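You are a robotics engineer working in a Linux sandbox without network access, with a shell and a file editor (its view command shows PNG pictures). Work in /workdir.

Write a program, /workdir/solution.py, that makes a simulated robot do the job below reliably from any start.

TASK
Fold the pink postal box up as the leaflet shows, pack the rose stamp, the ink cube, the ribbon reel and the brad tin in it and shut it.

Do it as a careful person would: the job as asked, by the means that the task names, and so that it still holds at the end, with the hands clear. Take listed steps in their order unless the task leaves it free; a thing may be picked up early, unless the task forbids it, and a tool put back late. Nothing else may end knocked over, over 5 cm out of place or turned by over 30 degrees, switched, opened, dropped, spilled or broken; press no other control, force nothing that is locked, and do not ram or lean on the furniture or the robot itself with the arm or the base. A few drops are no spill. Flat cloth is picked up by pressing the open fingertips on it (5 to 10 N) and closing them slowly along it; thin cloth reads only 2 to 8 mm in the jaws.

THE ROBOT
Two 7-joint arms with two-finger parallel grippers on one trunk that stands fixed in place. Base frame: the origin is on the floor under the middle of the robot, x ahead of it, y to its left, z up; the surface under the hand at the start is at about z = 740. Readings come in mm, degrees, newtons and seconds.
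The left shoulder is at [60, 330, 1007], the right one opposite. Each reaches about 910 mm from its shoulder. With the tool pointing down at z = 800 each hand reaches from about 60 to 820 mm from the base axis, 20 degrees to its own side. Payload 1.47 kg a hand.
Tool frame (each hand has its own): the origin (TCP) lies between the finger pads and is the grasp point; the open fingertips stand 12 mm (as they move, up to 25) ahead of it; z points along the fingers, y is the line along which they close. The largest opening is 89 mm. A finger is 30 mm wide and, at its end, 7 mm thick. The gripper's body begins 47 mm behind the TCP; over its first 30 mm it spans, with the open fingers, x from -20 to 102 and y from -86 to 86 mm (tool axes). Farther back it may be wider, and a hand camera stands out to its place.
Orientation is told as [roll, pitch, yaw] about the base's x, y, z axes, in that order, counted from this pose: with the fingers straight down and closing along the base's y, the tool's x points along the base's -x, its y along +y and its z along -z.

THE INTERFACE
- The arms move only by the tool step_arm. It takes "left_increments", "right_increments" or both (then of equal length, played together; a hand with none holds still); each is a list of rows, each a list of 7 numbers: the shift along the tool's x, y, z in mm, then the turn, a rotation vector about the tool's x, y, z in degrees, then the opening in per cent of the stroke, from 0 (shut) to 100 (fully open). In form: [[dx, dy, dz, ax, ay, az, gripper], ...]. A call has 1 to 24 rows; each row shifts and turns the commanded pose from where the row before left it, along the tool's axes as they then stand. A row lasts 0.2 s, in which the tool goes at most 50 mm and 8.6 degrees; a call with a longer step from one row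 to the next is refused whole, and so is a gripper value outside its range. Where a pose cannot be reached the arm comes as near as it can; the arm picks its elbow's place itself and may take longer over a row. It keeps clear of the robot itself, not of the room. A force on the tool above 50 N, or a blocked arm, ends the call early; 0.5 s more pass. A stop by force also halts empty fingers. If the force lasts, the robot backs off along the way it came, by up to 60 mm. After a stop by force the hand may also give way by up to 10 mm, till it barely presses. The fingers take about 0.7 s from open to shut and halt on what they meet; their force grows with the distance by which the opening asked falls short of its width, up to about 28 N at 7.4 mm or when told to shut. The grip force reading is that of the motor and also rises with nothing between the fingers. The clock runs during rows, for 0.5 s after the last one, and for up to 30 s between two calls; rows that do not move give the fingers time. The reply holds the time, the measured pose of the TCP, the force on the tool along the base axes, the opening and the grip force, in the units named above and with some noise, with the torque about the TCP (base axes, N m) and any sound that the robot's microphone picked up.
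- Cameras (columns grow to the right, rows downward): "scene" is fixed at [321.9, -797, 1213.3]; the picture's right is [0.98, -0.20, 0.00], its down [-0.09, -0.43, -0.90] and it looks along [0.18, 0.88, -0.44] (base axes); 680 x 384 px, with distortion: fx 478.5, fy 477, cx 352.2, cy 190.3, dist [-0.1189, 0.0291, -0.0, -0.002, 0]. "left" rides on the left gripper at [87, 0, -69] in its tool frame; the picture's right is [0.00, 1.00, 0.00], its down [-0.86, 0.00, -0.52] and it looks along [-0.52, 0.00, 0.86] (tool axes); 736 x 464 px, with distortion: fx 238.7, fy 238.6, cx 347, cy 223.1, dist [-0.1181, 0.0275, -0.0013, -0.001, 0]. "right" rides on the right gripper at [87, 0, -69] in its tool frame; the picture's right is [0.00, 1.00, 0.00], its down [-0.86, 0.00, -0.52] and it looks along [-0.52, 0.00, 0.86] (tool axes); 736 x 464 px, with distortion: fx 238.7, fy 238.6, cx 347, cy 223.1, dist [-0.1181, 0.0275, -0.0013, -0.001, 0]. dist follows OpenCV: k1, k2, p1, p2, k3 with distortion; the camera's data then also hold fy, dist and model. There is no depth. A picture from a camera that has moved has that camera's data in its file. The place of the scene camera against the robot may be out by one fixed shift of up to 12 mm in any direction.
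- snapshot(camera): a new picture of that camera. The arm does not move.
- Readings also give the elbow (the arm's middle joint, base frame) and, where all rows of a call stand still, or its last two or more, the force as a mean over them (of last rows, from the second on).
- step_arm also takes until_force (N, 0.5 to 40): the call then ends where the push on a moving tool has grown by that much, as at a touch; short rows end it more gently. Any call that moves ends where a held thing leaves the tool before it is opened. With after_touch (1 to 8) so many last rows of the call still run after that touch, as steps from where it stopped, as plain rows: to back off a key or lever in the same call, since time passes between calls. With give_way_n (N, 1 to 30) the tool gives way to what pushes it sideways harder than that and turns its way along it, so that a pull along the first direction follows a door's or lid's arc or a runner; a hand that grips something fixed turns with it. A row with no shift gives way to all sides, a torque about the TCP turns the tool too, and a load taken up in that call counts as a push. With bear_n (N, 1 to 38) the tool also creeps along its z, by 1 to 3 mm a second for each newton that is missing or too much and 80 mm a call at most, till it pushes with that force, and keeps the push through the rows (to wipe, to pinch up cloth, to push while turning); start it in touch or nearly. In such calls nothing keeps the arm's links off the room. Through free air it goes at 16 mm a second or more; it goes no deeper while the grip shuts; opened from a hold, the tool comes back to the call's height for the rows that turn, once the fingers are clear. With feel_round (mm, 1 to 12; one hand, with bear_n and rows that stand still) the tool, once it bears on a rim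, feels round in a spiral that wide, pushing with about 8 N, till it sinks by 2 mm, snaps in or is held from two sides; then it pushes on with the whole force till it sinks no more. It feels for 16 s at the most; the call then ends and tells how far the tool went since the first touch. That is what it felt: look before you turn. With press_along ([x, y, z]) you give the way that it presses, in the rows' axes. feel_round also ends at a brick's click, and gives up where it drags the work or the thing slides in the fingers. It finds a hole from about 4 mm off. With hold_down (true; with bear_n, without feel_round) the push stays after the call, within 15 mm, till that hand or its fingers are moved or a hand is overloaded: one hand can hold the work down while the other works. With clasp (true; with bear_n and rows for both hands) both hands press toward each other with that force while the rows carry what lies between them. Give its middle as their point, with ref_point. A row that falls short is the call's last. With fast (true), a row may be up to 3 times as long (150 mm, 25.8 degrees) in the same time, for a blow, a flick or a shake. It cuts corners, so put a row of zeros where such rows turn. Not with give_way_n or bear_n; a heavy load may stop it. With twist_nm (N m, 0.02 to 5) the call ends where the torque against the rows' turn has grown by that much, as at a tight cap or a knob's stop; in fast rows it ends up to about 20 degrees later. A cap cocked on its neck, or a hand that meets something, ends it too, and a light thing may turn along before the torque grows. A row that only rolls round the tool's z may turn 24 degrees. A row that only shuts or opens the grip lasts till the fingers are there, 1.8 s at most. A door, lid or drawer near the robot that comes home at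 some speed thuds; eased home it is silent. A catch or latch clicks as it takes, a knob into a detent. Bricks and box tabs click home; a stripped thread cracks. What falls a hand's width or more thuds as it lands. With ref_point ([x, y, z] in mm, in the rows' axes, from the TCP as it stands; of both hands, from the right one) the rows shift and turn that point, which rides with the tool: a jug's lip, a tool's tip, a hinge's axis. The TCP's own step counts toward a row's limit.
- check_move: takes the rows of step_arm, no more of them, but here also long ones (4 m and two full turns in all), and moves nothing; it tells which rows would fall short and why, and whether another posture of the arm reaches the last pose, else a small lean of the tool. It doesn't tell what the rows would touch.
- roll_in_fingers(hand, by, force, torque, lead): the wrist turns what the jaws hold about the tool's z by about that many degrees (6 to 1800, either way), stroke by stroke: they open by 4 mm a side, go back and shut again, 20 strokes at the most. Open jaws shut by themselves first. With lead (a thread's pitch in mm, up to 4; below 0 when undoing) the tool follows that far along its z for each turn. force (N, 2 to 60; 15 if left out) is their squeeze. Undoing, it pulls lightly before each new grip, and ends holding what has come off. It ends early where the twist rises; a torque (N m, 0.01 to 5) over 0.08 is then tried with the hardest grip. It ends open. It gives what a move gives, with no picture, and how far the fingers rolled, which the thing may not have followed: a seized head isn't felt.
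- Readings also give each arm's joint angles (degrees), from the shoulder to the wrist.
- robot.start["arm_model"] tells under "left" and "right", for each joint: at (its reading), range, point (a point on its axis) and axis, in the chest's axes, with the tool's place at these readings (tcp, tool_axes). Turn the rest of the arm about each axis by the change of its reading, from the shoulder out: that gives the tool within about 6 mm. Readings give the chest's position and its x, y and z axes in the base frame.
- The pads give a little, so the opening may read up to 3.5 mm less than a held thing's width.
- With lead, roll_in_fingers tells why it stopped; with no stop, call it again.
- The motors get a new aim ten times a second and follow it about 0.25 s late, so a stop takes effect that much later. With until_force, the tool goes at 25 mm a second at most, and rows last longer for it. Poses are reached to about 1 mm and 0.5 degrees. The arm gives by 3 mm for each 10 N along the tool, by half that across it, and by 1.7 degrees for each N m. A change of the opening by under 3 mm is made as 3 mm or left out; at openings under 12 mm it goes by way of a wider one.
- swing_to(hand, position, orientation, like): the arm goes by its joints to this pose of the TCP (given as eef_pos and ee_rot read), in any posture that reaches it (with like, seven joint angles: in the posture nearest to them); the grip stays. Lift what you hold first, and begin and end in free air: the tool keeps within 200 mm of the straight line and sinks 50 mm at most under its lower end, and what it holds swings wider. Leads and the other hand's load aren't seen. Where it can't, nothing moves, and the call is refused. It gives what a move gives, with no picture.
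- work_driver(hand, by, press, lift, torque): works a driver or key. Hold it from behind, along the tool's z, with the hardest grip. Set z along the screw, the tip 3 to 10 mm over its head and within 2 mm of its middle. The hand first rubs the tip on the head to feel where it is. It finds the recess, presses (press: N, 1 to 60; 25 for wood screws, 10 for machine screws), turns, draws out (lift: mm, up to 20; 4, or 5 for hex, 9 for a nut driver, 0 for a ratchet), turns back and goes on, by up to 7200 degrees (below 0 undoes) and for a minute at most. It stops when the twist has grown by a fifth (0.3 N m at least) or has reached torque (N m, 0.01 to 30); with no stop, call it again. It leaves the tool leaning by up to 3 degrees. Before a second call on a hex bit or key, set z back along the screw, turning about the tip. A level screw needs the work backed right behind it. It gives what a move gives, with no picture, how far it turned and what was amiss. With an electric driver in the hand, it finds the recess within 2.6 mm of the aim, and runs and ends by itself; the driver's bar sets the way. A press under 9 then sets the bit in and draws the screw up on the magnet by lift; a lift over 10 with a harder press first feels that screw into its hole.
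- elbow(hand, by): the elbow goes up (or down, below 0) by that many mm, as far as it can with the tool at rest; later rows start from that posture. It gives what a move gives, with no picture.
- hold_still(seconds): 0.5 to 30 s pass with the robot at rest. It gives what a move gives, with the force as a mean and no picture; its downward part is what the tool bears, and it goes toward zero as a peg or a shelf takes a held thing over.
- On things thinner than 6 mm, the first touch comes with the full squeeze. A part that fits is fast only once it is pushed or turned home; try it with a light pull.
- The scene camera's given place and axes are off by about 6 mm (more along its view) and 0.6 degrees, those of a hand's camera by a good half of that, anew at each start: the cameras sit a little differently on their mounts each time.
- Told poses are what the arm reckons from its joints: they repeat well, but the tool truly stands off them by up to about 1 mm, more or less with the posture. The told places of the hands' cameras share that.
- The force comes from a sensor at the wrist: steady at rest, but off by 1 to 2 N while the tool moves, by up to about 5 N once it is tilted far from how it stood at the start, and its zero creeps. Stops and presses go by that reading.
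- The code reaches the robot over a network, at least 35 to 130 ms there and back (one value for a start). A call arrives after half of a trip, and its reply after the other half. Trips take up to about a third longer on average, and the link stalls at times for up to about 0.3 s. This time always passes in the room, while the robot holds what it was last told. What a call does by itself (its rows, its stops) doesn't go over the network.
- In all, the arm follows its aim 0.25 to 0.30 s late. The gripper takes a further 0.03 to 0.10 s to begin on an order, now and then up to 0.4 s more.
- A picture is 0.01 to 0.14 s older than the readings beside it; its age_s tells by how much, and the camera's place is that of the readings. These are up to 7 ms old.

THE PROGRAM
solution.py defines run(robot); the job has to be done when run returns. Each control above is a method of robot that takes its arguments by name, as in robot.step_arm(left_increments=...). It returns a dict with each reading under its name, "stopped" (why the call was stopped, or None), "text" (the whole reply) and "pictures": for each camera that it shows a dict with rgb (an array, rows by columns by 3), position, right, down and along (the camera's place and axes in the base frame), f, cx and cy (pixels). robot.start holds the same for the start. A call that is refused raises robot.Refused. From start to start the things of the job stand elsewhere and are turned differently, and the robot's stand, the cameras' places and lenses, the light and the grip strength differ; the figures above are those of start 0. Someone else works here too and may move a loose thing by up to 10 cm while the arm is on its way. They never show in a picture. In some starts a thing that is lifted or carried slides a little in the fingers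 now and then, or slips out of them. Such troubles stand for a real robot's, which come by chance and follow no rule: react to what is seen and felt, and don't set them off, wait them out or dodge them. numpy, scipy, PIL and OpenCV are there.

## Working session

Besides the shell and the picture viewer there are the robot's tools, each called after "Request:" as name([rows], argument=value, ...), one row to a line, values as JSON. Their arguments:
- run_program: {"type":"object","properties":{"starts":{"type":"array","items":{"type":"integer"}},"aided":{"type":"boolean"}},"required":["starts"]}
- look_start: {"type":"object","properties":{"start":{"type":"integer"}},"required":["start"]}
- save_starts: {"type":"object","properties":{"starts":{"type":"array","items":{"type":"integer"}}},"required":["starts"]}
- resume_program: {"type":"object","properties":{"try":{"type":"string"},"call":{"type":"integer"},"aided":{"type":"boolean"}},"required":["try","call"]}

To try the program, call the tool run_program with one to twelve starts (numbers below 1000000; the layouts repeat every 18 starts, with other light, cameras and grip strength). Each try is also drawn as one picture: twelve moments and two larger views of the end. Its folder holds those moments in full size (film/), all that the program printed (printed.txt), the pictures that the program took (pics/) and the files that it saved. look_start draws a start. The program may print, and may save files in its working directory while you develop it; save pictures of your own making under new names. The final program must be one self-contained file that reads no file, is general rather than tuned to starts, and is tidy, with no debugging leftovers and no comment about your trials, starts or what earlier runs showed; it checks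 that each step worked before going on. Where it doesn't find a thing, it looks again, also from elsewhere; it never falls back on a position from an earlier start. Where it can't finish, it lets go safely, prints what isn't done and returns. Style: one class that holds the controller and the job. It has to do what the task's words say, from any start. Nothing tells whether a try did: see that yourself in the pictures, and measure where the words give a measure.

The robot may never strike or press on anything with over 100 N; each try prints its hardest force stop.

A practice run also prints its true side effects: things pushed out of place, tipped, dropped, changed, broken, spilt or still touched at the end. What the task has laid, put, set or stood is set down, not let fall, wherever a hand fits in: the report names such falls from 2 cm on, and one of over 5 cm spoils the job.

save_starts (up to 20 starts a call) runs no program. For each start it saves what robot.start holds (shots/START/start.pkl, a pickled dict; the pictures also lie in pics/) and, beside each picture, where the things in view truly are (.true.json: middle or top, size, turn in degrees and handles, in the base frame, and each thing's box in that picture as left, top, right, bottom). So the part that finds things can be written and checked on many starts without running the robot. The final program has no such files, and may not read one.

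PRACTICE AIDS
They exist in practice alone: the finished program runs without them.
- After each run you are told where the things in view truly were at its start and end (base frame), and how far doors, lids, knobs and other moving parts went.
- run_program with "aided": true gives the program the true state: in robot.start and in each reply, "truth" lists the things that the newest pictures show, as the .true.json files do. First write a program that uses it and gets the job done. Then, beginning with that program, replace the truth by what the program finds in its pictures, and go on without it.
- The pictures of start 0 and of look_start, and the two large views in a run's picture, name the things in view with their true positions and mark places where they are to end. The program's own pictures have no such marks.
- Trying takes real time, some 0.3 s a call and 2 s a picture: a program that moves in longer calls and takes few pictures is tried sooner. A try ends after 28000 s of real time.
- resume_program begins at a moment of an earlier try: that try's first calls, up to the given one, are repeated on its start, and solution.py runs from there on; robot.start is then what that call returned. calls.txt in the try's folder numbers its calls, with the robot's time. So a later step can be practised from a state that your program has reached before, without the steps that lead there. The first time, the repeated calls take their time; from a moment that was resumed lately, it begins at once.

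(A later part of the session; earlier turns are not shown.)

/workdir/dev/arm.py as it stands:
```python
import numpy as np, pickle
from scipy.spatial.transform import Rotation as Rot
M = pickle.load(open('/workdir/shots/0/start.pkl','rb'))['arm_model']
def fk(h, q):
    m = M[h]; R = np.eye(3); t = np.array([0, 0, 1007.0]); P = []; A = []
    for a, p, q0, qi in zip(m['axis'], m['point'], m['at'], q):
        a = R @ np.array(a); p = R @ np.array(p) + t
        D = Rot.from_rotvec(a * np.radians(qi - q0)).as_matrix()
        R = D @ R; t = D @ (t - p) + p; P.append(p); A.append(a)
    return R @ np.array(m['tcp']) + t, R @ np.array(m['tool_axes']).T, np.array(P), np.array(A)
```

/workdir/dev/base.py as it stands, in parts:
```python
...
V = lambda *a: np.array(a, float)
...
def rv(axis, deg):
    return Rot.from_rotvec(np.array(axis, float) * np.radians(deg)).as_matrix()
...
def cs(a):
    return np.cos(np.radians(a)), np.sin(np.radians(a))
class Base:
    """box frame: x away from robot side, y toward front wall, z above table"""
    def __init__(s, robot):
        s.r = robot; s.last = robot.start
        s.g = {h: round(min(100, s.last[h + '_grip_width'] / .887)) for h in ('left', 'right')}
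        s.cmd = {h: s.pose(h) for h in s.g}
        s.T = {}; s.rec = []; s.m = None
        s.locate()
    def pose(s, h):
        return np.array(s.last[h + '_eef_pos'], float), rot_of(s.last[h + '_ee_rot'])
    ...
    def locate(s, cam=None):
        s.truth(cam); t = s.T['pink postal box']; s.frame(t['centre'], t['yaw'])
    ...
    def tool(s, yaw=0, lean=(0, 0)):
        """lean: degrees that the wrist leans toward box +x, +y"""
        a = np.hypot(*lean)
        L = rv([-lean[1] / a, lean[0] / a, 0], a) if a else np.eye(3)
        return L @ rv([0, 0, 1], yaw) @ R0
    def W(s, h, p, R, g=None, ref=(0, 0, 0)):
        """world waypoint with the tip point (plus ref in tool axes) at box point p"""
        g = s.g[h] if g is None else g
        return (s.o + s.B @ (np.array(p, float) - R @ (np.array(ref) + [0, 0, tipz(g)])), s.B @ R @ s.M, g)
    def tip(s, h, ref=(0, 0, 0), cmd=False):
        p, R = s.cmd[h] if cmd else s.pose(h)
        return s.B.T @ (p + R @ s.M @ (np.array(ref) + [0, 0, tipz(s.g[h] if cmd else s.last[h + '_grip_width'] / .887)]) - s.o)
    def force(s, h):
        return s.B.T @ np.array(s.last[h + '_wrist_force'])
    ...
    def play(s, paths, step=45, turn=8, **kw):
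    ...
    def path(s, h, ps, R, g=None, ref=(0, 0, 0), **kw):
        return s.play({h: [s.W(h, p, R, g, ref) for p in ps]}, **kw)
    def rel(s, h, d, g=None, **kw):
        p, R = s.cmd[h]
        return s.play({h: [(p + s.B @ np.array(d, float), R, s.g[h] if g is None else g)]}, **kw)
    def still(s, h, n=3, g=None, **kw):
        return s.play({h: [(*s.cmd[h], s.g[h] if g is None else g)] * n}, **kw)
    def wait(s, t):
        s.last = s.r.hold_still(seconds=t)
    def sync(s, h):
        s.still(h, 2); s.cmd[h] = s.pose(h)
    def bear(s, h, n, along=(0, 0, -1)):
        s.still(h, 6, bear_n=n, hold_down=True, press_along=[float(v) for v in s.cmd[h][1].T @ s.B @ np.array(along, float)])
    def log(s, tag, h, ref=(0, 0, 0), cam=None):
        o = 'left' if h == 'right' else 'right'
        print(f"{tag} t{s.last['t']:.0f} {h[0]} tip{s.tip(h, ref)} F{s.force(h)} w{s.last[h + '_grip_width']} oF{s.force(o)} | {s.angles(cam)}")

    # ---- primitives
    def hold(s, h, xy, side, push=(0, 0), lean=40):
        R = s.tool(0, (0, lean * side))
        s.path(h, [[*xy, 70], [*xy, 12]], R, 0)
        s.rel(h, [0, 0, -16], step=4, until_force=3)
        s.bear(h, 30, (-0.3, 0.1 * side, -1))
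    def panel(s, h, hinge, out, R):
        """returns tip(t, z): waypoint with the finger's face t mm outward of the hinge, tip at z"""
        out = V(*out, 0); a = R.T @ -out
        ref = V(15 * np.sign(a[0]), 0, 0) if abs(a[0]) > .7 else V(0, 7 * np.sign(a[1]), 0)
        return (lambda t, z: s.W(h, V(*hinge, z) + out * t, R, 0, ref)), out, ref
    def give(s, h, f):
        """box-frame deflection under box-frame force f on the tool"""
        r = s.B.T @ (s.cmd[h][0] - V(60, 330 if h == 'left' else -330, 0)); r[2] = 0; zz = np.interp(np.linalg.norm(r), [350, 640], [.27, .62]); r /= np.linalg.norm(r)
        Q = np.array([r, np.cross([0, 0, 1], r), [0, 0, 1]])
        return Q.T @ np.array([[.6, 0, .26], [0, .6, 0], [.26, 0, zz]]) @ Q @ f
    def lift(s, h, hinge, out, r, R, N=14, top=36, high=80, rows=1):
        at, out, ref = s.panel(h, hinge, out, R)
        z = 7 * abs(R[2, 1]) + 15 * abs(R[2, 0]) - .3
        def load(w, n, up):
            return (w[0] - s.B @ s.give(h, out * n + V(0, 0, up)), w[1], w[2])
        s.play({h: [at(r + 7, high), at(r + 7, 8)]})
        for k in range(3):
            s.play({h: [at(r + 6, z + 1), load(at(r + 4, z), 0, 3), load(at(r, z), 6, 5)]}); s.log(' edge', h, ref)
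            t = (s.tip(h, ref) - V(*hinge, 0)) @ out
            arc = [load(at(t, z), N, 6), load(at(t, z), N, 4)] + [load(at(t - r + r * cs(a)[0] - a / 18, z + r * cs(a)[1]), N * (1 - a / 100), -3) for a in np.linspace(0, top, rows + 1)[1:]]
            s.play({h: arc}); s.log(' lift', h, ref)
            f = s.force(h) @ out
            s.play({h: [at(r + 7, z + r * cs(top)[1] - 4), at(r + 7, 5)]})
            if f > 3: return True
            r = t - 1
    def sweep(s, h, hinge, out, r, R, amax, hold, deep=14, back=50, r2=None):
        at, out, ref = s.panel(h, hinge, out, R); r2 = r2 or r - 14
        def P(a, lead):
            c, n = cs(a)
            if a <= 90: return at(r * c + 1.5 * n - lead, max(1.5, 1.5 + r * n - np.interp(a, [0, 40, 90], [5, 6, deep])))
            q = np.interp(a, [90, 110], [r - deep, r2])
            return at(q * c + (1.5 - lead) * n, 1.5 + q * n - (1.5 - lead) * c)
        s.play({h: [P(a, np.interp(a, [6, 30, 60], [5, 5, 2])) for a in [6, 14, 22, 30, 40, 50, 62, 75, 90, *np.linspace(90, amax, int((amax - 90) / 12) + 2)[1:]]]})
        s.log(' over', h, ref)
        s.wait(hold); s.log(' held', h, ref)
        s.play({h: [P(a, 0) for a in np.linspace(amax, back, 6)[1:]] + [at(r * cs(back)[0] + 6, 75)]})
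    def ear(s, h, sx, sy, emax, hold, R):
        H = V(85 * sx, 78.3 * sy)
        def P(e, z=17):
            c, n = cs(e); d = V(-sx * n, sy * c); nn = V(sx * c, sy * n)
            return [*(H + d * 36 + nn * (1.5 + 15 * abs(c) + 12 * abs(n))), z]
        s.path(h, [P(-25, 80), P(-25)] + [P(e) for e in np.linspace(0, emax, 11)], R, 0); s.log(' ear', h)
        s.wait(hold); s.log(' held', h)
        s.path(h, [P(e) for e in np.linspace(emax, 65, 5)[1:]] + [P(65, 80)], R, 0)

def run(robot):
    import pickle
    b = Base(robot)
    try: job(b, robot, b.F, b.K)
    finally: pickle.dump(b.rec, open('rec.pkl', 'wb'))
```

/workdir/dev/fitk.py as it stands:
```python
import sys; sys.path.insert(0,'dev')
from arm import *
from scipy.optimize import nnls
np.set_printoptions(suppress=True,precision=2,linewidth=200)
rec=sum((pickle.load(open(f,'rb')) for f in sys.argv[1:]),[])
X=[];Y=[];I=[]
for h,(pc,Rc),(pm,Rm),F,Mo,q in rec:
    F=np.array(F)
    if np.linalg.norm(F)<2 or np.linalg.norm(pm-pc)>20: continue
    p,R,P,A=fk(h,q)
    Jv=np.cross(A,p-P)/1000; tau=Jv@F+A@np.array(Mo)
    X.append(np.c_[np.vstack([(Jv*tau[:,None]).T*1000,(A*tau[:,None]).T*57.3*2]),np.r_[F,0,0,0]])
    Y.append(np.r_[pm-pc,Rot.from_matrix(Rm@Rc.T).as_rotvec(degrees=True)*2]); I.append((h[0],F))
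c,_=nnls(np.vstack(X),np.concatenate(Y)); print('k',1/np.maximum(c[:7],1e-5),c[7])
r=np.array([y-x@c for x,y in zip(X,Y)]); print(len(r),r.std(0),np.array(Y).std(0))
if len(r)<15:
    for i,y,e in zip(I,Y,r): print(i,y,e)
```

Request:
run_program(starts=[0,17,5], aided=true)

```text
start 0: the program ran to its end; ended at 86 s after 55 calls; force stops 0; side effects: kit box lid is still touched; picture: runs/021_start0/film.png
truly, at the start (base frame, mm): pink postal box middle [439.0, -4.0, 741.0], turned -164.0 degrees; rose stamp middle [595.0, 272.0, 750.0], turned 115.0 degrees; pink postal box inside top [440.0, -6.0, 743.0], turned -164.0 degrees; ink cube middle [636.0, 68.0, 750.0], turned -111.0 degrees; ribbon reel middle [673.0, -29.0, 750.0], turned 141.0 degrees; brad tin middle [655.0, -295.0, 750.0], turned -135.0 degrees; pink postal box back wall middle [469.0, -107.0, 741.0], turned to -0.0 degrees (shut 90.0, open 0.0); pink postal box right back ear middle [366.0, -137.0, 741.0], turned to 0.0 degrees (shut 90.0, open 0.0); pink postal box lid middle [498.0, -205.0, 741.0], turned to 0.0 degrees (shut 90.0, open 0.0); pink postal box right lid wing middle [406.0, -235.0, 741.0], turned to 0.0 degrees (shut 90.0, open 0.0); pink postal box inner wall middle [393.0, 154.0, 741.0], turned to -0.0 degrees (shut 90.0, open 0.0); pink postal box left back ear middle [572.0, -77.0, 741.0], turned to 0.0 degrees (shut 90.0, open 0.0); pink postal box right side middle [336.0, -34.0, 741.0], turned to -0.0 degrees (shut 90.0, open 0.0); pink postal box wall top middle [401.0, 126.0, 741.0], turned to -0.0 degrees (shut 90.0, open 0.0); pink postal box left front ear middle [511.0, 129.0, 741.0], turned to -0.0 degrees (shut 90.0, open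 0.0); pink postal box left lid wing middle [592.0, -181.0, 741.0], turned to 0.0 degrees (shut 90.0, open 0.0)
truly, at the end (base frame, mm): pink postal box middle [430.0, -13.0, 742.0], turned -166.0 degrees; rose stamp middle [595.0, 272.0, 750.0], turned 115.0 degrees; pink postal box inside top [430.0, -14.0, 743.0], turned -166.0 degrees; ink cube middle [636.0, 68.0, 750.0], turned -111.0 degrees; ribbon reel middle [673.0, -29.0, 750.0], turned 141.0 degrees; brad tin middle [655.0, -295.0, 750.0], turned -135.0 degrees; pink postal box lid middle [480.0, -216.0, 741.0], turned to 0.1 degrees (shut 90.0, open 0.0); pink postal box back wall middle [456.0, -117.0, 741.0], turned to -0.1 degrees (shut 90.0, open 0.0); pink postal box lid flap middle [499.0, -288.0, 762.0], turned to 95.2 degrees (shut 90.0, open 0.0); pink postal box right lid wing middle [388.0, -242.0, 742.0], turned to 0.4 degrees (shut 90.0, open 0.0); pink postal box left lid wing middle [575.0, -195.0, 742.0], turned to 0.6 degrees (shut 90.0, open 0.0); pink postal box right back ear middle [352.0, -142.0, 747.0], turned to 0.0 degrees (shut 90.0, open 0.0); pink postal box left back ear middle [559.0, -90.0, 746.0], turned to 0.2 degrees (shut 90.0, open 0.0); pink postal box right side middle [326.0, -39.0, 747.0], turned to 12.2 degrees (shut 90.0, open 0.0); pink postal box left side middle [533.0, 13.0, 745.0], turned to 8.9 degrees (shut 90.0, open 0.0); pink postal box front wall middle [404.0, 91.0, 742.0], turned to 0.3 degrees (shut 90.0, open 0.0)
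truly, parts that move: pink postal box back wall turns from 90 (shut) to 0 (open) degrees: -0 at the start, -0.1 to 0.1 on the way, -0.1 at the end; pink postal box right back ear turns from 90 (shut) to 0 (open) degrees: 0 at the start, 0 to 0 on the way, 0 at the end; pink postal box lid turns from 90 (shut) to 0 (open) degrees: 0 at the start, 0 to 0.1 on the way, 0.1 at the end; pink postal box right lid wing turns from 90 (shut) to 0 (open) degrees: 0 at the start, 0 to 0.4 on the way, 0.4 at the end; pink postal box inner wall turns from 90 (shut) to 0 (open) degrees: -0 at the start, -0 to -0 on the way, -0 at the end; pink postal box left back ear turns from 90 (shut) to 0 (open) degrees: 0 at the start, 0 to 0.3 on the way, 0.2 at the end; pink postal box right side turns from 90 (shut) to 0 (open) degrees: -0 at the start, -0 to 36.4 on the way, 12.2 at the end; pink postal box wall top turns from 90 (shut) to 0 (open) degrees: -0 at the start, -0 to -0 on the way, -0 at the end
-0.2  0.2 -0.1] w0.0 oF[-3.1  2.6 31.9] | ls=1 rs=12 box 436,-8,741 -164 t0
 edge t29 r tip[126.9 -30.7  -0.3] F[ 3.8 -0.4  6.6] w0.0 oF[-3.2  2.8 32.1] | ls=1 rs=12 box 436,-8,741 -164 t0
 lift t30 r tip[114.1 -31.5  27.1] F[ 4.7 -1.   0.5] w0.0 oF[-4.   2.5 32.2] | ls=29 rs=12 box 435,-9,741 -165 t0
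SIDE 1 0 True ls=9 rs=12 box 435,-9,741 -165 t0
 edge t45 r tip[-120.4 -244.8   -0.1] F[-5.4 -1.6  2.1] w0.0 oF[ 5.2  5.8 30.1] | ls=9 rs=12 box 435,-9,742 -165 t0
 lift t46 r tip[-104.  -245.2   28.9] F[-0.2  0.3 -0.2] w0.0 oF[ 5.8  5.  29.8] | ls=9 rs=12 box 434,-9,742 -164 t0
 edge t49 r tip[-118.8 -244.3    0. ] F[-2.5  0.8  0.2] w0.0 oF[ 5.8  4.8 29.8] | ls=9 rs=12 box 434,-9,742 -164 t0
 lift t50 r tip[-101.9 -245.1   28.7] F[-0.2  0.1  0.1] w0.0 oF[ 7.2  2.9 28.9] | ls=9 rs=12 box 433,-9,742 -164 t0
 edge t52 r tip[-116.1 -244.9    0.1] F[-1.7 -0.4 -0.1] w0.0 oF[ 7.1  3.2 29. ] | ls=9 rs=12 box 433,-9,742 -164 t0
 lift t53 r tip[-100.2 -245.3   27.5] F[0.2 0.3 0.1] w0.0 oF[ 7.8  2.8 28.5] | ls=9 rs=12 box 433,-9,742 -163 t0
WING -1 None ls=9 rs=12 box 433,-9,742 -163 t0
 edge t58 r tip[ 118.8 -244.6   -0.3] F[ 6.4 -0.7  5.8] w0.0 oF[ 7.6  2.6 28.7] | ls=9 rs=12 box 433,-9,742 -163 t0
 lift t60 r tip[ 103.  -244.5   23.6] F[ 0.1 -0.   0. ] w0.0 oF[ 0.7  2.8 30.4] | ls=9 rs=12 box 428,-12,742 -164 t0
 edge t62 r tip[ 115.3 -244.1   -0.2] F[ 3.4 -0.   6. ] w0.0 oF[ 0.6  2.3 30.5] | ls=9 rs=12 box 428,-12,742 -164 t0
 lift t63 r tip[ 100.5 -244.9   22.1] F[-0.2 -0.2  0.1] w0.0 oF[-0.2  1.4 30.5] | ls=9 rs=12 box 429,-13,742 -165 t0
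 edge t66 r tip[ 111.4 -244.7   -0.5] F[ 4.2 -0.4  6. ] w0.0 oF[-0.5  1.6 30.5] | ls=9 rs=12 box 429,-13,742 -165 t0
 lift t67 r tip[  97.1 -245.4   20.8] F[-0.3  0.2  0. ] w0.0 oF[-2.1  0.7 30.4] | ls=9 rs=12 box 430,-13,742 -166 t0
WING 1 None ls=9 rs=12 box 430,-13,742 -166 t0
 edge t72 r tip[  -1.4 -327.8   -0.2] F[-0.  -6.8  4.1] w0.0 oF[-1.6  1.8 32. ] | ls=9 rs=12 box 430,-13,742 -166 t0
 lift t73 r tip[  -1.1 -317.9   25.6] F[-1.9 -8.4  2.1] w0.0 oF[-1.6  2.3 32. ] | ls=9 lf=38 rs=12 box 430,-13,741 -166 t0
FLAP True ls=9 lf=14 rs=12 box 430,-13,742 -166 t0
 over t78 r tip[  -0.2 -257.6   10.5] F[ 0.8 -0.7  3.3] w0.0 oF[-1.6  1.6 31.9] | ls=9 lf=162 rs=12 box 430,-13,742 -166 t0
 held t83 r tip[  -0.1 -257.5   10.3] F[ 0.9 -0.8  2.7] w0.0 oF[-1.6  1.7 31.9] | ls=9 lf=163 rs=12 box 430,-13,742 -166 t0
flap t86 r tip[  -0.6 -325.8   75.7] F[ 0.1 -0.1 -0.1] w0.0 oF[-1.6  1.8 32. ] | ls=9 lf=95 rs=12 box 430,-13,742 -166 t0

start 17: the program ran to its end; ended at 97 s after 58 calls; force stops 2, the hardest at 50 N; side effects: kit box lid is still touched; picture: runs/021_start17/film.png
truly, at the start (base frame, mm): pink postal box middle [414.0, 24.0, 741.0], turned -171.0 degrees; rose stamp middle [601.0, -68.0, 750.0], turned 28.0 degrees; pink postal box inside top [415.0, 23.0, 743.0], turned -171.0 degrees; ink cube middle [623.0, 87.0, 750.0], turned 8.0 degrees; ribbon reel middle [641.0, -158.0, 750.0], turned 55.0 degrees; brad tin middle [613.0, -347.0, 750.0], turned 116.0 degrees; pink postal box lid flap middle [464.0, -278.0, 741.0], turned to 0.0 degrees (shut 90.0, open 0.0); pink postal box lid middle [448.0, -182.0, 741.0], turned to 0.0 degrees (shut 90.0, open 0.0); pink postal box right lid wing middle [353.0, -201.0,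 741.0], turned to 0.0 degrees (shut 90.0, open 0.0); pink postal box front wall middle [397.0, 130.0, 741.0], turned to -0.0 degrees (shut 90.0, open 0.0); pink postal box wall top middle [393.0, 159.0, 741.0], turned to -0.0 degrees (shut 90.0, open 0.0); pink postal box inner wall middle [388.0, 187.0, 741.0], turned to -0.0 degrees (shut 90.0, open 0.0); pink postal box left lid wing middle [544.0, -170.0, 741.0], turned to 0.0 degrees (shut 90.0, open 0.0); pink postal box right front ear middle [292.0, 113.0, 741.0], turned to -0.0 degrees (shut 90.0, open 0.0); pink postal box back wall middle [432.0, -82.0, 741.0], turned to -0.0 degrees (shut 90.0, open 0.0); pink postal box left front ear middle [503.0, 148.0, 741.0], turned to -0.0 degrees (shut 90.0, open 0.0)
truly, at the end (base frame, mm): pink postal box middle [400.0, 18.0, 742.0], turned -171.0 degrees; rose stamp middle [601.0, -68.0, 750.0], turned 28.0 degrees; pink postal box inside top [401.0, 16.0, 743.0], turned -171.0 degrees; ink cube middle [623.0, 87.0, 750.0], turned 8.0 degrees; ribbon reel middle [641.0, -158.0, 750.0], turned 55.0 degrees; brad tin middle [613.0, -347.0, 750.0], turned 116.0 degrees; pink postal box lid middle [432.0, -189.0, 741.0], turned to 0.1 degrees (shut 90.0, open 0.0); pink postal box back wall middle [417.0, -88.0, 741.0], turned to -0.1 degrees (shut 90.0, open 0.0); pink postal box right lid wing middle [359.0, -203.0, 761.0], turned to 97.5 degrees (shut 90.0, open 0.0); pink postal box lid flap middle [443.0, -262.0, 762.0], turned to 96.6 degrees (shut 90.0, open 0.0); pink postal box left lid wing middle [528.0, -177.0, 742.0], turned to 0.4 degrees (shut 90.0, open 0.0); pink postal box right back ear middle [311.0, -104.0, 742.0], turned to 0.0 degrees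 (shut 90.0, open 0.0); pink postal box left back ear middle [522.0, -71.0, 742.0], turned to 0.0 degrees (shut 90.0, open 0.0); pink postal box right side middle [295.0, 2.0, 742.0], turned to 1.1 degrees (shut 90.0, open 0.0); pink postal box left side middle [506.0, 34.0, 742.0], turned to 1.2 degrees (shut 90.0, open 0.0); pink postal box front wall middle [384.0, 124.0, 742.0], turned to 0.0 degrees (shut 90.0, open 0.0)
truly, parts that move: pink postal box lid flap turns from 90 (shut) to 0 (open) degrees: 0 at the start, 0 to 164.8 on the way, 96.6 at the end; pink postal box lid turns from 90 (shut) to 0 (open) degrees: 0 at the start, 0 to 0.1 on the way, 0.1 at the end; pink postal box right lid wing turns from 90 (shut) to 0 (open) degrees: 0 at the start, 0 to 166.4 on the way, 97.5 at the end; pink postal box front wall turns from 90 (shut) to 0 (open) degrees: -0 at the start, -0 to -0 on the way, 0 at the end; pink postal box wall top turns from 90 (shut) to 0 (open) degrees: -0 at the start, -0 to -0 on the way, 0 at the end; pink postal box inner wall turns from 90 (shut) to 0 (open) degrees: -0 at the start, -0 to -0 on the way, 0 at the end; pink postal box left lid wing turns from 90 (shut) to 0 (open) degrees: 0 at the start, 0 to 0.4 on the way, 0.4 at the end; pink postal box right front ear turns from 90 (shut) to 0 (open) degrees: -0 at the start, -0 to -0 on the way, 0 at the end
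9.3  28.5] F[0.3 0.1 0.2] w0.0 oF[-0.4  0.6  1.2] | ls=1 rs=1 box 404,21,741 -171 t0
SIDE 1 0 None ls=1 rs=1 box 404,20,741 -171 t0
 edge t47 r tip[-119.8 -244.6   -0.4] F[-5.4 -1.2  2.4] w0.0 oF[ 3.   6.4 30.8] | ls=1 rs=1 box 404,19,742 -171 t0
 lift t48 r tip[-103.4 -244.    28.7] F[ 0.1  0.1 -0.2] w0.0 oF[ 5.2  4.  29.6] | ls=1 rlw=3 rs=1 box 404,19,742 -171 t0
 edge t50 r tip[-117.9 -244.5   -0.4] F[-3.4 -0.5  0.8] w0.0 oF[ 3.8  5.7 30.3] | ls=1 rlw=3 rs=1 box 404,19,742 -171 t0
 lift t52 r tip[-107.4 -245.    26.4] F[-10.7  -5.    3.1] w0.0 oF[ 4.5  6.3 30.3] | ls=1 rlw=41 rs=1 box 404,19,742 -170 t0
WING -1 True ls=1 rlw=16 rs=1 box 404,19,742 -170 t0
 over t57 r tip[ -49.  -243.5    9.6] F[-1.9  1.4  3.5] w0.0 oF[ 5.3  5.5 30.1] | ls=1 rlw=166 rs=1 box 404,19,742 -170 t0
 held t62 r tip[ -48.9 -243.7    9.5] F[-1.5  1.2  3. ] w0.0 oF[ 5.3  5.4 29.8] | ls=1 rlw=166 rs=1 box 404,19,742 -170 t0
wing t65 r tip[-125.1 -244.8   74.7] F[0.2 0.4 0. ] w0.0 oF[ 5.   5.2 30.1] | ls=1 rlw=98 rs=1 box 404,19,742 -170 t0
 edge t69 r tip[ 119.5 -243.     0.5] F[ 4.9 -0.6  7.9] w0.0 oF[ 5.   3.9 29.4] | ls=1 rlw=98 rs=1 box 404,18,742 -170 t0
 lift t72 r tip[ 105.3 -243.8   24.4] F[-0.   0.4  0. ] w0.0 oF[-0.3  3.9 31.4] | ls=1 rlw=98 rs=1 box 402,17,742 -172 t0
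 edge t74 r tip[ 117.3 -243.6    0.3] F[ 4.1 -0.2  7. ] w0.0 oF[-0.3  3.8 31.2] | ls=1 rlw=98 rs=1 box 402,17,742 -172 t0
 lift t75 r tip[ 103.  -243.6   23. ] F[-0.   0.3 -0.2] w0.0 oF[-0.9  2.9 31. ] | ls=1 rlw=98 rs=1 box 403,16,742 -172 t0
 edge t78 r tip[ 115.  -243.8    0.5] F[ 3.9 -0.2  6.4] w0.0 oF[-1.1  2.5 30.9] | ls=1 rlw=98 rs=1 box 403,16,742 -172 t0
 lift t79 r tip[ 100.7 -244.7   21.3] F[-0.1  0.  -0.1] w0.0 oF[-1.   1.2 30.1] | ls=1 rlw=98 rs=1 box 403,16,742 -173 t0
WING 1 None ls=1 rlw=98 rs=1 box 403,16,742 -173 t0
 edge t83 r tip[   0.6 -328.1   -0. ] F[ 0.6 -7.4  4.9] w0.0 oF[-1.4  1.5 30.6] | ls=1 rlw=98 rs=1 box 403,16,742 -173 t0
 lift t84 r tip[   1.1 -317.3   26. ] F[-1.6 -9.9  4.2] w0.0 oF[-2.4  3.4 31.3] | ls=1 lf=38 rlw=98 rs=1 box 403,17,742 -172 t0
FLAP True ls=1 lf=14 rlw=98 rs=1 box 403,17,742 -172 t0
 over t89 r tip[   1.  -256.9    9.5] F[0.7 0.9 3. ] w0.0 oF[-0.9  6.5 32.4] | ls=1 lf=164 rlw=98 rs=1 box 400,18,742 -171 t0
 held t95 r tip[   0.9 -257.     9.3] F[1.1 0.7 2.6] w0.0 oF[-0.6  6.2 32. ] | ls=1 lf=165 rlw=98 rs=1 box 400,18,742 -171 t0
flap t97 r tip[   0.6 -325.4   75.2] F[ 0.1  0.5 -0.1] w0.0 oF[-0.7  5.8 32. ] | ls=1 lf=97 rlw=98 rs=1 box 400,18,742 -171 t0

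start 5: the program ran to its end; ended at 90 s after 58 calls; force stops 0; side effects: kit box lid is still touched; picture: runs/021_start5/film.png
truly, at the start (base frame, mm): pink postal box middle [452.0, 7.0, 741.0], turned -178.0 degrees; rose stamp middle [657.0, 87.0, 750.0], turned -90.0 degrees; pink postal box inside top [453.0, 6.0, 743.0], turned -178.0 degrees; ink cube middle [667.0, -120.0, 750.0], turned -166.0 degrees; ribbon reel middle [646.0, -192.0, 750.0], turned -149.0 degrees; brad tin middle [603.0, -330.0, 750.0], turned -7.0 degrees; pink postal box lid flap middle [465.0, -299.0, 741.0], turned to 0.0 degrees (shut 90.0, open 0.0); pink postal box inner wall middle [446.0, 172.0, 741.0], turned to -0.0 degrees (shut 90.0, open 0.0); pink postal box wall top middle [447.0, 143.0, 741.0], turned to -0.0 degrees (shut 90.0, open 0.0); pink postal box left lid wing middle [557.0, -201.0, 741.0], turned to 0.0 degrees (shut 90.0, open 0.0); pink postal box lid middle [461.0, -202.0, 741.0], turned to 0.0 degrees (shut 90.0, open 0.0); pink postal box front wall middle [448.0, 114.0, 741.0], turned to -0.0 degrees (shut 90.0, open 0.0); feed table middle [454.0, 330.0, 765.0], turned -90.0 degrees; pink postal box right front ear middle [341.0, 110.0, 741.0], turned to -0.0 degrees (shut 90.0, open 0.0); pink postal box left front ear middle [555.0, 119.0, 741.0], turned to -0.0 degrees (shut 90.0, open 0.0); pink postal box right lid wing middle [364.0, -209.0, 741.0], turned to 0.0 degrees (shut 90.0, open 0.0)
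truly, at the end (base frame, mm): pink postal box middle [448.0, 1.0, 742.0], turned 178.0 degrees; rose stamp middle [657.0, 87.0, 750.0], turned -90.0 degrees; pink postal box inside top [448.0, -1.0, 743.0], turned 178.0 degrees; ink cube middle [667.0, -120.0, 750.0], turned -166.0 degrees; ribbon reel middle [646.0, -192.0, 750.0], turned -149.0 degrees; brad tin middle [603.0, -330.0, 750.0], turned -7.0 degrees; pink postal box lid middle [443.0, -208.0, 741.0], turned to 0.1 degrees (shut 90.0, open 0.0); pink postal box back wall middle [446.0, -106.0, 741.0], turned to -0.1 degrees (shut 90.0, open 0.0); pink postal box lid flap middle [441.0, -282.0, 762.0], turned to 95.5 degrees (shut 90.0, open 0.0); pink postal box right lid wing middle [346.0, -209.0, 742.0], turned to 0.4 degrees (shut 90.0, open 0.0); pink postal box left lid wing middle [539.0, -214.0, 744.0], turned to 8.2 degrees (shut 90.0, open 0.0); pink postal box right back ear middle [339.0, -103.0, 742.0], turned to 0.1 degrees (shut 90.0, open 0.0); pink postal box left back ear middle [553.0, -109.0, 742.0], turned to 0.3 degrees (shut 90.0, open 0.0); pink postal box right side middle [341.0, 4.0, 742.0], turned to 0.1 degrees (shut 90.0, open 0.0); pink postal box left side middle [556.0, -2.0, 742.0], turned to 0.1 degrees (shut 90.0, open 0.0); pink postal box front wall middle [451.0, 108.0, 742.0], turned to 0.4 degrees (shut 90.0, open 0.0)
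truly, parts that move: pink postal box lid flap turns from 90 (shut) to 0 (open) degrees: 0 at the start, 0 to 163.1 on the way, 95.5 at the end; pink postal box inner wall turns from 90 (shut) to 0 (open) degrees: -0 at the start, -0 to -0 on the way, -0 at the end; pink postal box wall top turns from 90 (shut) to 0 (open) degrees: -0 at the start, -0 to -0 on the way, -0 at the end; pink postal box left lid wing turns from 90 (shut) to 0 (open) degrees: 0 at the start, 0 to 8.2 on the way, 8.2 at the end; pink postal box lid turns from 90 (shut) to 0 (open) degrees: 0 at the start, 0 to 0.1 on the way, 0.1 at the end; pink postal box front wall turns from 90 (shut) to 0 (open) degrees: -0 at the start, -0 to 0.7 on the way, 0.4 at the end; pink postal box right front ear turns from 90 (shut) to 0 (open) degrees: -0 at the start, -0 to -0 on the way, 0 at the end; pink postal box left front ear turns from 90 (shut) to 0 (open) degrees: -0 at the start, -0 to -0 on the way, 0 at the end
2.2] F[-0.5  0.1  0.2] w0.0 oF[ 2.7  3.2 31.6] | fw=1 box 453,6,741 -177 t0
 edge t28 r tip[128.2 -30.4   0.6] F[2.6 0.1 3. ] w0.0 oF[ 2.5  3.1 31.3] | fw=1 box 453,6,741 -177 t0
 lift t30 r tip[112.1 -29.5  31.7] F[ 0.1 -0.   0. ] w0.0 oF[ 0.3  2.9 32.6] | fw=1 box 450,5,741 -179 t0
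 edge t32 r tip[124.7 -30.7   0.2] F[2.5 0.  3.3] w0.0 oF[ 0.3  2.7 32.3] | fw=1 box 450,5,741 -179 t0
 lift t34 r tip[109.7 -29.3  28.7] F[0.1 0.3 0.5] w0.0 oF[-0.5  1.9 32.4] | fw=1 box 449,4,741 -180 t0
SIDE 1 -10 None fw=1 box 449,4,741 -180 t0
SHORT left 17 
 edge t47 r tip[-118.1 -245.4    1.2] F[-4.  0.  1.] w0.0 oF[ 6.   5.9 29.2] |  box 449,4,742 -180 t0
 lift t48 r tip[-100.8 -245.4   30.5] F[ 0.3 -0.   0. ] w0.0 oF[ 6.8  4.8 28.4] |  box 448,4,742 -179 t0
 edge t51 r tip[-116.3 -245.8    1. ] F[-3.9 -0.1 -0.2] w0.0 oF[ 7.   4.8 28.3] |  box 448,4,742 -179 t0
 lift t52 r tip[-100.1 -245.8   28.2] F[ 0.2 -0.   0.2] w0.0 oF[ 7.1  4.7 28.6] |  box 448,4,742 -179 t0
 edge t55 r tip[-115.9 -245.1    1.1] F[-5.3  1.6  0.1] w0.0 oF[ 7.1  5.4 28.7] |  box 448,4,742 -179 t0
 lift t56 r tip[-100.1 -245.    27.5] F[-0.1  0.4  0.1] w0.0 oF[ 7.   5.8 29.2] |  box 447,4,742 -179 t0
WING -1 None  box 447,4,742 -179 t0
 edge t61 r tip[ 121.  -247.2    0.5] F[7.6 0.2 1.8] w0.0 oF[ 6.9  4.6 28.7] |  box 447,4,742 -179 t0
 lift t62 r tip[ 106.7 -246.1   25.8] F[ 0.1 -0.4  0.1] w0.0 oF[ 2.9  5.6 30.1] |  box 447,2,742 -180 t0
 edge t65 r tip[ 117.3 -245.6    0.5] F[2.4 0.1 3.8] w0.0 oF[ 2.7  4.6 29.5] |  box 447,2,742 -180 t0
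 lift t66 r tip[ 102.8 -246.2   25.8] F[-0.1 -0.2  0.4] w0.0 oF[ 0.2  6.6 32.4] | llw=1 box 447,2,741 179 t0
 edge t68 r tip[ 113.9 -246.5    0.4] F[ 2.7 -0.3  4. ] w0.0 oF[ 0.7  5.7 31.4] | llw=1 box 447,2,742 179 t0
 lift t71 r tip[ 100.2 -245.3   24.4] F[ 0.2 -0.2  0.1] w0.0 oF[-0.1  4.8 31.4] | llw=8 box 448,1,742 178 t0
WING 1 None llw=8 box 449,1,742 178 t0
 edge t76 r tip[   0.4 -328.1   -0.4] F[-0.2 -4.8  5.4] w0.0 oF[ 0.5  3.4 30.5] | llw=8 box 449,1,742 178 t0
 lift t77 r tip[   0.6 -318.2   25.4] F[-1.  -8.7  2.4] w0.0 oF[ 0.1  3.9 30.5] | llw=8 lf=37 box 448,1,742 178 t0
FLAP True llw=8 lf=14 box 448,1,742 178 t0
 over t82 r tip[   1.7 -258.9   10.1] F[ 1.4 -0.9  3.2] w0.0 oF[-0.   4.  30.6] | llw=8 lf=162 box 448,1,742 178 t0
 held t88 r tip[   1.7 -258.8   10. ] F[ 1.7 -0.9  2.8] w0.0 oF[ 0.2  3.8 30.8] | llw=8 lf=163 box 448,1,742 178 t0
flap t90 r tip[   1.1 -326.7   75.5] F[ 0.1  0.  -0.1] w0.0 oF[ 0.2  3.3 30.8] | llw=8 lf=96 box 448,1,742 178 t0
```

```bash
cd /workdir; cut -c1-150 runs/021_start17/printed.txt | head -18; cut -c1-150 runs/021_start0/printed.txt | head -8;  python3 dev/fitk.py runs/02[01]_start*/rec.pkl
```

```text
STOP stopped in row 3 (right hand): the force on the tool passed its limit at 50 N (the readings are from after the stop); the commanded pose is now t
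 edge t9 r tip[-140.1  -30.6    0.2] F[-0.3 -0.2  1.2] w0.0 oF[0.1 0.8 2.3] |  box 415,24,741 -171 t0
 lift t11 r tip[-121.7  -29.3   31.6] F[-0.1  0.2  0. ] w0.0 oF[0.1 0.6 2.8] |  box 415,24,741 -171 t0
 edge t13 r tip[-136.9  -31.1    0.1] F[-3.2 -0.7  5.3] w0.0 oF[0.3 0.1 2.2] |  box 415,24,741 -171 t0
 lift t14 r tip[-117.4  -29.7   36. ] F[-0.5  0.2  0. ] w0.0 oF[0.3 0.4 3.1] | rs=1 box 417,25,741 -170 t0
STOP stopped in row 3 (right hand): the force on the tool passed its limit at 50 N (the readings are from after the stop); the commanded pose is now t
 edge t17 r tip[-132.8  -31.4    0.3] F[0.  0.1 0.2] w0.0 oF[-0.1 -0.1  1.1] | rs=1 box 417,25,741 -170 t0
 lift t18 r tip[-113.4  -29.3   34.4] F[ 0.4 -0.1  0.3] w0.0 oF[0.4 0.4 0.8] | rs=1 box 421,25,741 -170 t0
SIDE -1 0 None rs=1 box 421,25,741 -170 t0
 edge t24 r tip[132.2 -30.6   0.9] F[4.3 0.2 5.9] w0.0 oF[-0.5  0.2  1. ] | rs=1 box 421,25,741 -170 t0
 lift t26 r tip[116.1 -29.5  29.9] F[0.1 0.3 0.1] w0.0 oF[-0.4  0.6  0.9] | rs=1 box 408,22,741 -171 t0
 edge t28 r tip[130.7 -30.8   0.7] F[ 3.6 -0.2  6.2] w0.0 oF[-0.5 -0.2  0.7] | rs=1 box 408,22,741 -171 t0
 lift t29 r tip[114.5 -29.8  28.7] F[ 0.   0.  -0.1] w0.0 oF[-1.   0.1  0.9] | ls=1 rs=1 box 406,21,741 -171 t0
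 edge t32 r tip[128.1 -30.5   0.8] F[ 3.8 -0.1  6.2] w0.0 oF[-0.5  0.1  1. ] | ls=1 rs=1 box 407,21,741 -171 t0
 lift t33 r tip[112.2 -29.3  28.5] F[0.3 0.1 0.2] w0.0 oF[-0.4  0.6  1.2] | ls=1 rs=1 box 404,21,741 -171 t0
SIDE 1 0 None ls=1 rs=1 box 404,20,741 -171 t0
 edge t47 r tip[-119.8 -244.6   -0.4] F[-5.4 -1.2  2.4] w0.0 oF[ 3.   6.4 30.8] | ls=1 rs=1 box 404,19,742 -171 t0
 lift t48 r tip[-103.4 -244.    28.7] F[ 0.1  0.1 -0.2] w0.0 oF[ 5.2  4.  29.6] | ls=1 rlw=3 rs=1 box 404,19,742 -171 t0
 edge t10 r tip[-131.9  -30.8   -0. ] F[-3.3  1.7  0.4] w0.0 oF[ 0.7  3.8 31.4] |  box 439,-5,741 -164 t0
 lift t11 r tip[-114.6  -30.3   33. ] F[ 0.3 -0.1  0.1] w0.0 oF[ 2.2  2.7 30.7] | rs=1 box 442,-5,741 -163 t0
 edge t13 r tip[-128.9  -31.6   -0. ] F[-0.9  0.1  0.5] w0.0 oF[ 2.5  2.4 30.2] | rs=1 box 442,-5,741 -163 t0
 lift t14 r tip[-116.8  -33.3   29.6] F[-7.7 -3.8  0.5] w0.0 oF[ 3.8  3.5 30.2] | rs=36 box 444,-4,741 -162 t0
SIDE -1 0 True rs=12 box 444,-4,741 -162 t0
 edge t21 r tip[132.4 -30.8  -0.2] F[9.8 0.3 2.3] w0.0 oF[ 3.2  3.3 31.1] | rs=12 box 444,-4,741 -162 t0
 lift t23 r tip[115.8 -29.8  28.6] F[ 0.1 -0.1  0. ] w0.0 oF[-2.1  3.6 32.2] | rs=12 box 438,-7,741 -163 t0
 edge t25 r tip[129.4 -31.   -0.2] F[ 3.4 -0.6  6.6] w0.0 oF[-1.9  3.5 31.9] | rs=12 box 438,-7,741 -163 t0
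k [5865.4  7144.31 1126.61  725.38  300.7  1368.38  131.06] 0.14186061083668383
59 [1.3  0.9  3.3  0.44 0.59 0.3 ] [2.94 1.81 3.6  0.61 0.89 0.36]
```

```bash
cd /workdir; cat > dev/fitk.py <<'E'
import sys; sys.path.insert(0,'dev')
from arm import *
from scipy.optimize import nnls
np.set_printoptions(suppress=True,precision=2,linewidth=200)
rec=sum((pickle.load(open(f,'rb')) for f in sys.argv[1:]),[])
X=[];Y=[];I=[]
for h,(pc,Rc),(pm,Rm),F,Mo,q in rec:
    F=np.array(F)
    if np.linalg.norm(F)<2 or np.linalg.norm(pm-pc)>25: continue
    p,R,P,A=fk(h,q)
    Jv=np.cross(A,p-P)/1000; tau=Jv@F+A@np.array(Mo)
    X.append(np.c_[np.vstack([(Jv*tau[:,None]).T*1000,(A*tau[:,None]).T*57.3*2]),np.r_[F,0,0,0]])
    Y.append(np.r_[pm-pc,Rot.from_matrix(Rm@Rc.T).as_rotvec(degrees=True)*2]); I.append((h[0],F))
X=np.array(X);Y=np.array(Y);ok=np.ones(len(X),bool)
for it in range(8):
    c,_=nnls(np.vstack(X[ok]),np.concatenate(Y[ok])); r=Y-X@c; e=np.linalg.norm(r,axis=1); ok=e<2.2*np.median(e)
print('k',1/np.maximum(c[:7],1e-5),c[7]); print(ok.sum(),len(r),r[ok].std(0),Y[ok].std(0))
for i,y,e,o in zip(I,Y,r,ok):
    if not o: print(i,y,e)
E
python3 dev/fitk.py runs/02[01]_start*/rec.pkl
```

```text
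k [2230.24 1093.98  704.94  851.09  564.    659.82   48.25] 0.15625027807653774
56 59 [0.68 0.78 0.66 0.37 0.36 0.26] [2.86 1.84 2.3  0.59 0.81 0.36]
('l', array([-0.8,  2.4, 13.5])) [-3.8  -1.39 -6.87 -0.8   1.44 -0.4 ] [ -4.74   1.84 -16.27   0.56   2.2   -0.17]
('l', array([ 2.3,  1.9, -2.8])) [ -2.9    1.4  -16.3    1.12   2.24   0.21] [ -3.98   0.05 -15.25   1.04   2.13  -0.09]
('l', array([ 1. ,  6.7, 13. ])) [-4.   -0.45 -7.27 -0.8   1.4  -0.2 ] [ -6.87   0.63 -14.7    0.21   2.23  -0.45]
```

```bash
cd /workdir; python3 - <<'E'
s=open('dev/base.py').read()
a=s.index("    # ---- primitives"); b=s.index("def run(robot)")
s=s[:a]+'''    # ---- primitives
    def other(s, h): return 'left' if h == 'right' else 'right'
    def give(s, h, f):
        """world deflection of the tip under box-frame force f on the tool"""
        m = s.r.start['arm_model'][h] if 'arm_model' in s.r.start else ARM[h]
        R, t, J = np.eye(3), V(*s.last['chest position']), []
        p, Rt = s.pose(h); tip = p + Rt[:, 2] * 24
        for a, p, q0, q in zip(m['axis'], m['point'], m['at'], s.last[h + '_joint angles']):
            a, p = R @ a, R @ p + t
            D = rv(a, q - q0); R, t = D @ R, D @ (t - p) + p
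            J.append(np.cross(a, tip - p))
        J = np.array(J); k = V(1700, 1100, 760, 850, 420, 600, 600) * 1000
        return (J.T / k @ J + .14 * np.eye(3)) @ s.B @ f
    def loaded(s, h, w, f):
        return (w[0] - s.give(h, f), w[1], w[2])
    def bearing(s, h, f):
        return s.loaded(h, s.cmd[h], V(*f) - s.force(h))
    def hold(s, h, xy, side, lean=40, high=70):
        R = s.tool(0, (0, lean * side))
        s.path(h, [[*xy, high], [*xy, 12]], R, 0)
        s.rel(h, [0, 0, -16], step=4, until_force=3)
        s.play({h: [s.bearing(h, (0, 0, 28))]}, step=5)
        s.play({h: [s.bearing(h, (0, 0, 34))]}); s.log('hold', h)
    def release(s, h, up=70):
        p, R = s.pose(h)
        s.play({h: [(p + V(0, 0, 3), s.cmd[h][1], 0), (p + V(0, 0, up), s.cmd[h][1], 0)]})
    def panel(s, h, hinge, out, R):
        """returns tip(t, z): waypoint with the finger's face t mm outward of the hinge, tip at z"""
        out = V(*out, 0); ref = V(0, 7 * np.sign((R.T @ -out)[1]), 0)
        return (lambda t, z: s.W(h, V(*hinge, z) + out * t, R, 0, ref)), out, ref
    def lift(s, h, hinge, out, r, R, N=15, top=36, high=80, rows=2):
        at, out, ref = s.panel(h, hinge, out, R); o = s.other(h); Z = V(0, 0, 1)
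        s.play({h: [at(r + 6, high), at(r + 6, 7)]}); t = r
        for k in range(3):
            s.play({h: [at(t + 4, 3), at(t + 2, 1.3), at(t - 1, 1), s.loaded(h, at(t, .5), out * 4), s.loaded(h, at(t, 0), out * 5 + Z * 2)]}); s.log(' edge', h, ref)
            t = (s.tip(h, ref) - V(*hinge, 0)) @ out
            arc = [s.loaded(h, at(t, 0), out * N * .7 + Z * 5), s.loaded(h, at(t, 0), out * N + Z * 5)] + [s.loaded(h, at(t - r + r * cs(a)[0] - a / 24, r * cs(a)[1]), out * N * (1 - a / 90) - Z * 3) for a in np.linspace(0, top, rows + 1)[1:]]
            s.play({h: arc, o: [s.bearing(o, -out * N * x + Z * 34) for x in (.3, .45)]}); s.log(' lift', h, ref)
            f = s.force(h) @ out
            s.play({h: [at(t + 7, r * cs(top)[1] - 4), at(t + 7, 7)], o: [s.bearing(o, Z * 34)]})
            if f > 2: return True
            t -= 1
    def sweep(s, h, hinge, out, r, R, amax, hold, deep=9, back=55, r2=None):
        at, out, ref = s.panel(h, hinge, out, R); r2 = r2 or r - 13
        def P(a, lead):
            c, n = cs(a)
            if a <= 90: return at(r * c + 1.5 * n - lead, max(2.5, 1.5 + r * n - np.interp(a, [0, 40, 90], [6, 7, deep])))
            q = np.interp(a, [90, 110], [r - deep, r2])
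            return at(q * c + (1.5 - lead) * n, 1.5 + q * n - (1.5 - lead) * c)
        s.play({h: [at(r + 5, 3)] + [P(a, np.interp(a, [6, 30, 60], [3, 4, 2])) for a in [10, 20, 30, 40, 50, 62, 75, 90, *np.linspace(90, amax, int((amax - 90) / 12) + 2)[1:]]]})
        s.wait(hold); s.log(' held', h, ref)
        s.play({h: [P(a, 0) for a in np.linspace(amax, back, 6)[1:]] + [at(r * cs(back)[0] + 6, 75)]})
    def ear(s, h, sx, sy, emax, hold, R, repush=False):
        H = V(85 * sx, 78.3 * sy)
        def P(e, z=19):
            c, n = cs(e); d = V(-sx * n, sy * c); nn = V(sx * c, sy * n)
            return [*(H + d * 36 + nn * (1.5 + 15 * abs(c) + 12 * abs(n))), z]
        s.path(h, [P(-35, 80), P(-35, 27)] + [P(e, np.interp(e, [0, 60], [27, 19])) for e in np.linspace(0, emax, 11)], R, 0)
        s.wait(hold); s.log(' held', h)
        ps = [P(e) for e in np.linspace(emax, 65, 5)[1:]]
        if repush: ps += [[sx * 120, sy * 118, 32], [sx * 124, sy * 60, 35], [sx * 105, sy * 60, 35], [sx * 97, sy * 60, 35], [sx * 97, sy * 60, 35], [sx * 115, sy * 60, 35]]
        s.path(h, ps + [[*ps[-1][:2], 80]], R, 0)
    def front(s, h):
        R = s.tool(0); at, out, ref = s.panel(h, (0, 81.5), (0, 1), R); r = 106
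        s.play({h: [at(r + 5, 4)] + [at(r * cs(a)[0] - 3, max(3, r * cs(a)[1] - 7)) for a in (8, 16, 24, 32, 40, 50, 60)] + [at(30, 92), at(10, 95)]}); s.log(' up', h, ref)
        def grip(y_in, z, gap):
            return s.W(h, [0, y_in + gap / 2, z], R, gap / .887)
        def skin(phi, q):
            c, n = cs(phi); c2, n2 = cs(phi / 2)
            return 81.5 - 6.8 * n2 - q * n + 1.5 * c, 52.6 + 6.8 * c2 + q * c + 1.5 * n
        for phis in ([10, 25, 40], [55, 70]):
            s.play({h: [grip(skin(p, 36)[0] + 7, skin(p, 36)[1], 0) for p in phis]}); s.log(f' roll {phis[-1]}', h, ref)
        y, z = skin(70, 36)
        s.play({h: [grip(y + 7, z, g) for g in (9, 18, 27, 36, 45)]}); s.log(' open', h)
        for phi, q, yo in [(90, 29, 94), (110, 29, 91), (135, 31, 86), (155, 32, 84)]:
            y, z = skin(phi, q); s.play({h: [grip(y, z, yo - y)]}, step=6); s.log(f' roll {phi}', h, cam=s.other(h))
        s.play({h: [grip(68, 20, 15)]}, step=3); s.log(' near', h)
        s.play({h: [s.W(h, [0, 78, 20], R, 0)] * 3}); s.log(' shut', h); print(s.last['text'][-250:])
'''+s[b:]
import pickle
M=pickle.load(open('shots/0/start.pkl','rb'))['arm_model']
s=s.replace("class Base:","ARM = "+repr({h:{k:M[h][k] for k in ('axis','point','at')} for h in M})+"\nclass Base:")
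open('dev/base.py','w').write(s)
E
cat > dev/e.py <<'E'
def job(b, robot, F, K):
    R = b.tool(-90); R0_ = b.tool(0)
    b.play({F: [b.W(F, [0, 25, 120], b.tool(0, (0, 40)), 0)], K: [b.W(K, [-150, -40, 120], R, 0)]})
    b.hold(F, (0, 25), 1)
    for sx in (-1, 1):
        b.locate()
        if sx > 0: b.path(K, [[-120, -100, 90], [120, -100, 90]], R)
        if not b.lift(K, (81.5 * sx, -35), (sx, 0), 51, R): return
        b.locate(); b.sweep(K, (81.5 * sx, -42), (sx, 0), 51, R, 141, 6); b.log('SIDE', K)
    for sx in (1, -1):
        b.locate(); b.ear(K, sx, -1, 158, 4, b.tool(0, (0, -10))); b.log('EAR', K)
    b.locate(); b.hold(K, (0, -40), -1, high=90); b.release(F, 90)
    for sx in (1, -1):
        b.locate(); b.ear(F, sx, 1, 155, 4, b.tool(0, (0, 10)), True); b.log('EAR', F)
    b.locate()
    if not b.lift(F, (0, 81.5), (0, 1), 106, R0_, N=9, top=28): return
    b.log('FRONT', F, cam='all'); b.locate()
    b.front(F)
    b.still(F, 2, g=40); b.rel(F, [0, 0, 90]); b.log('END', F, cam='all')
E
cat dev/base.py dev/e.py > solution.py
```

```text
(no output)
```

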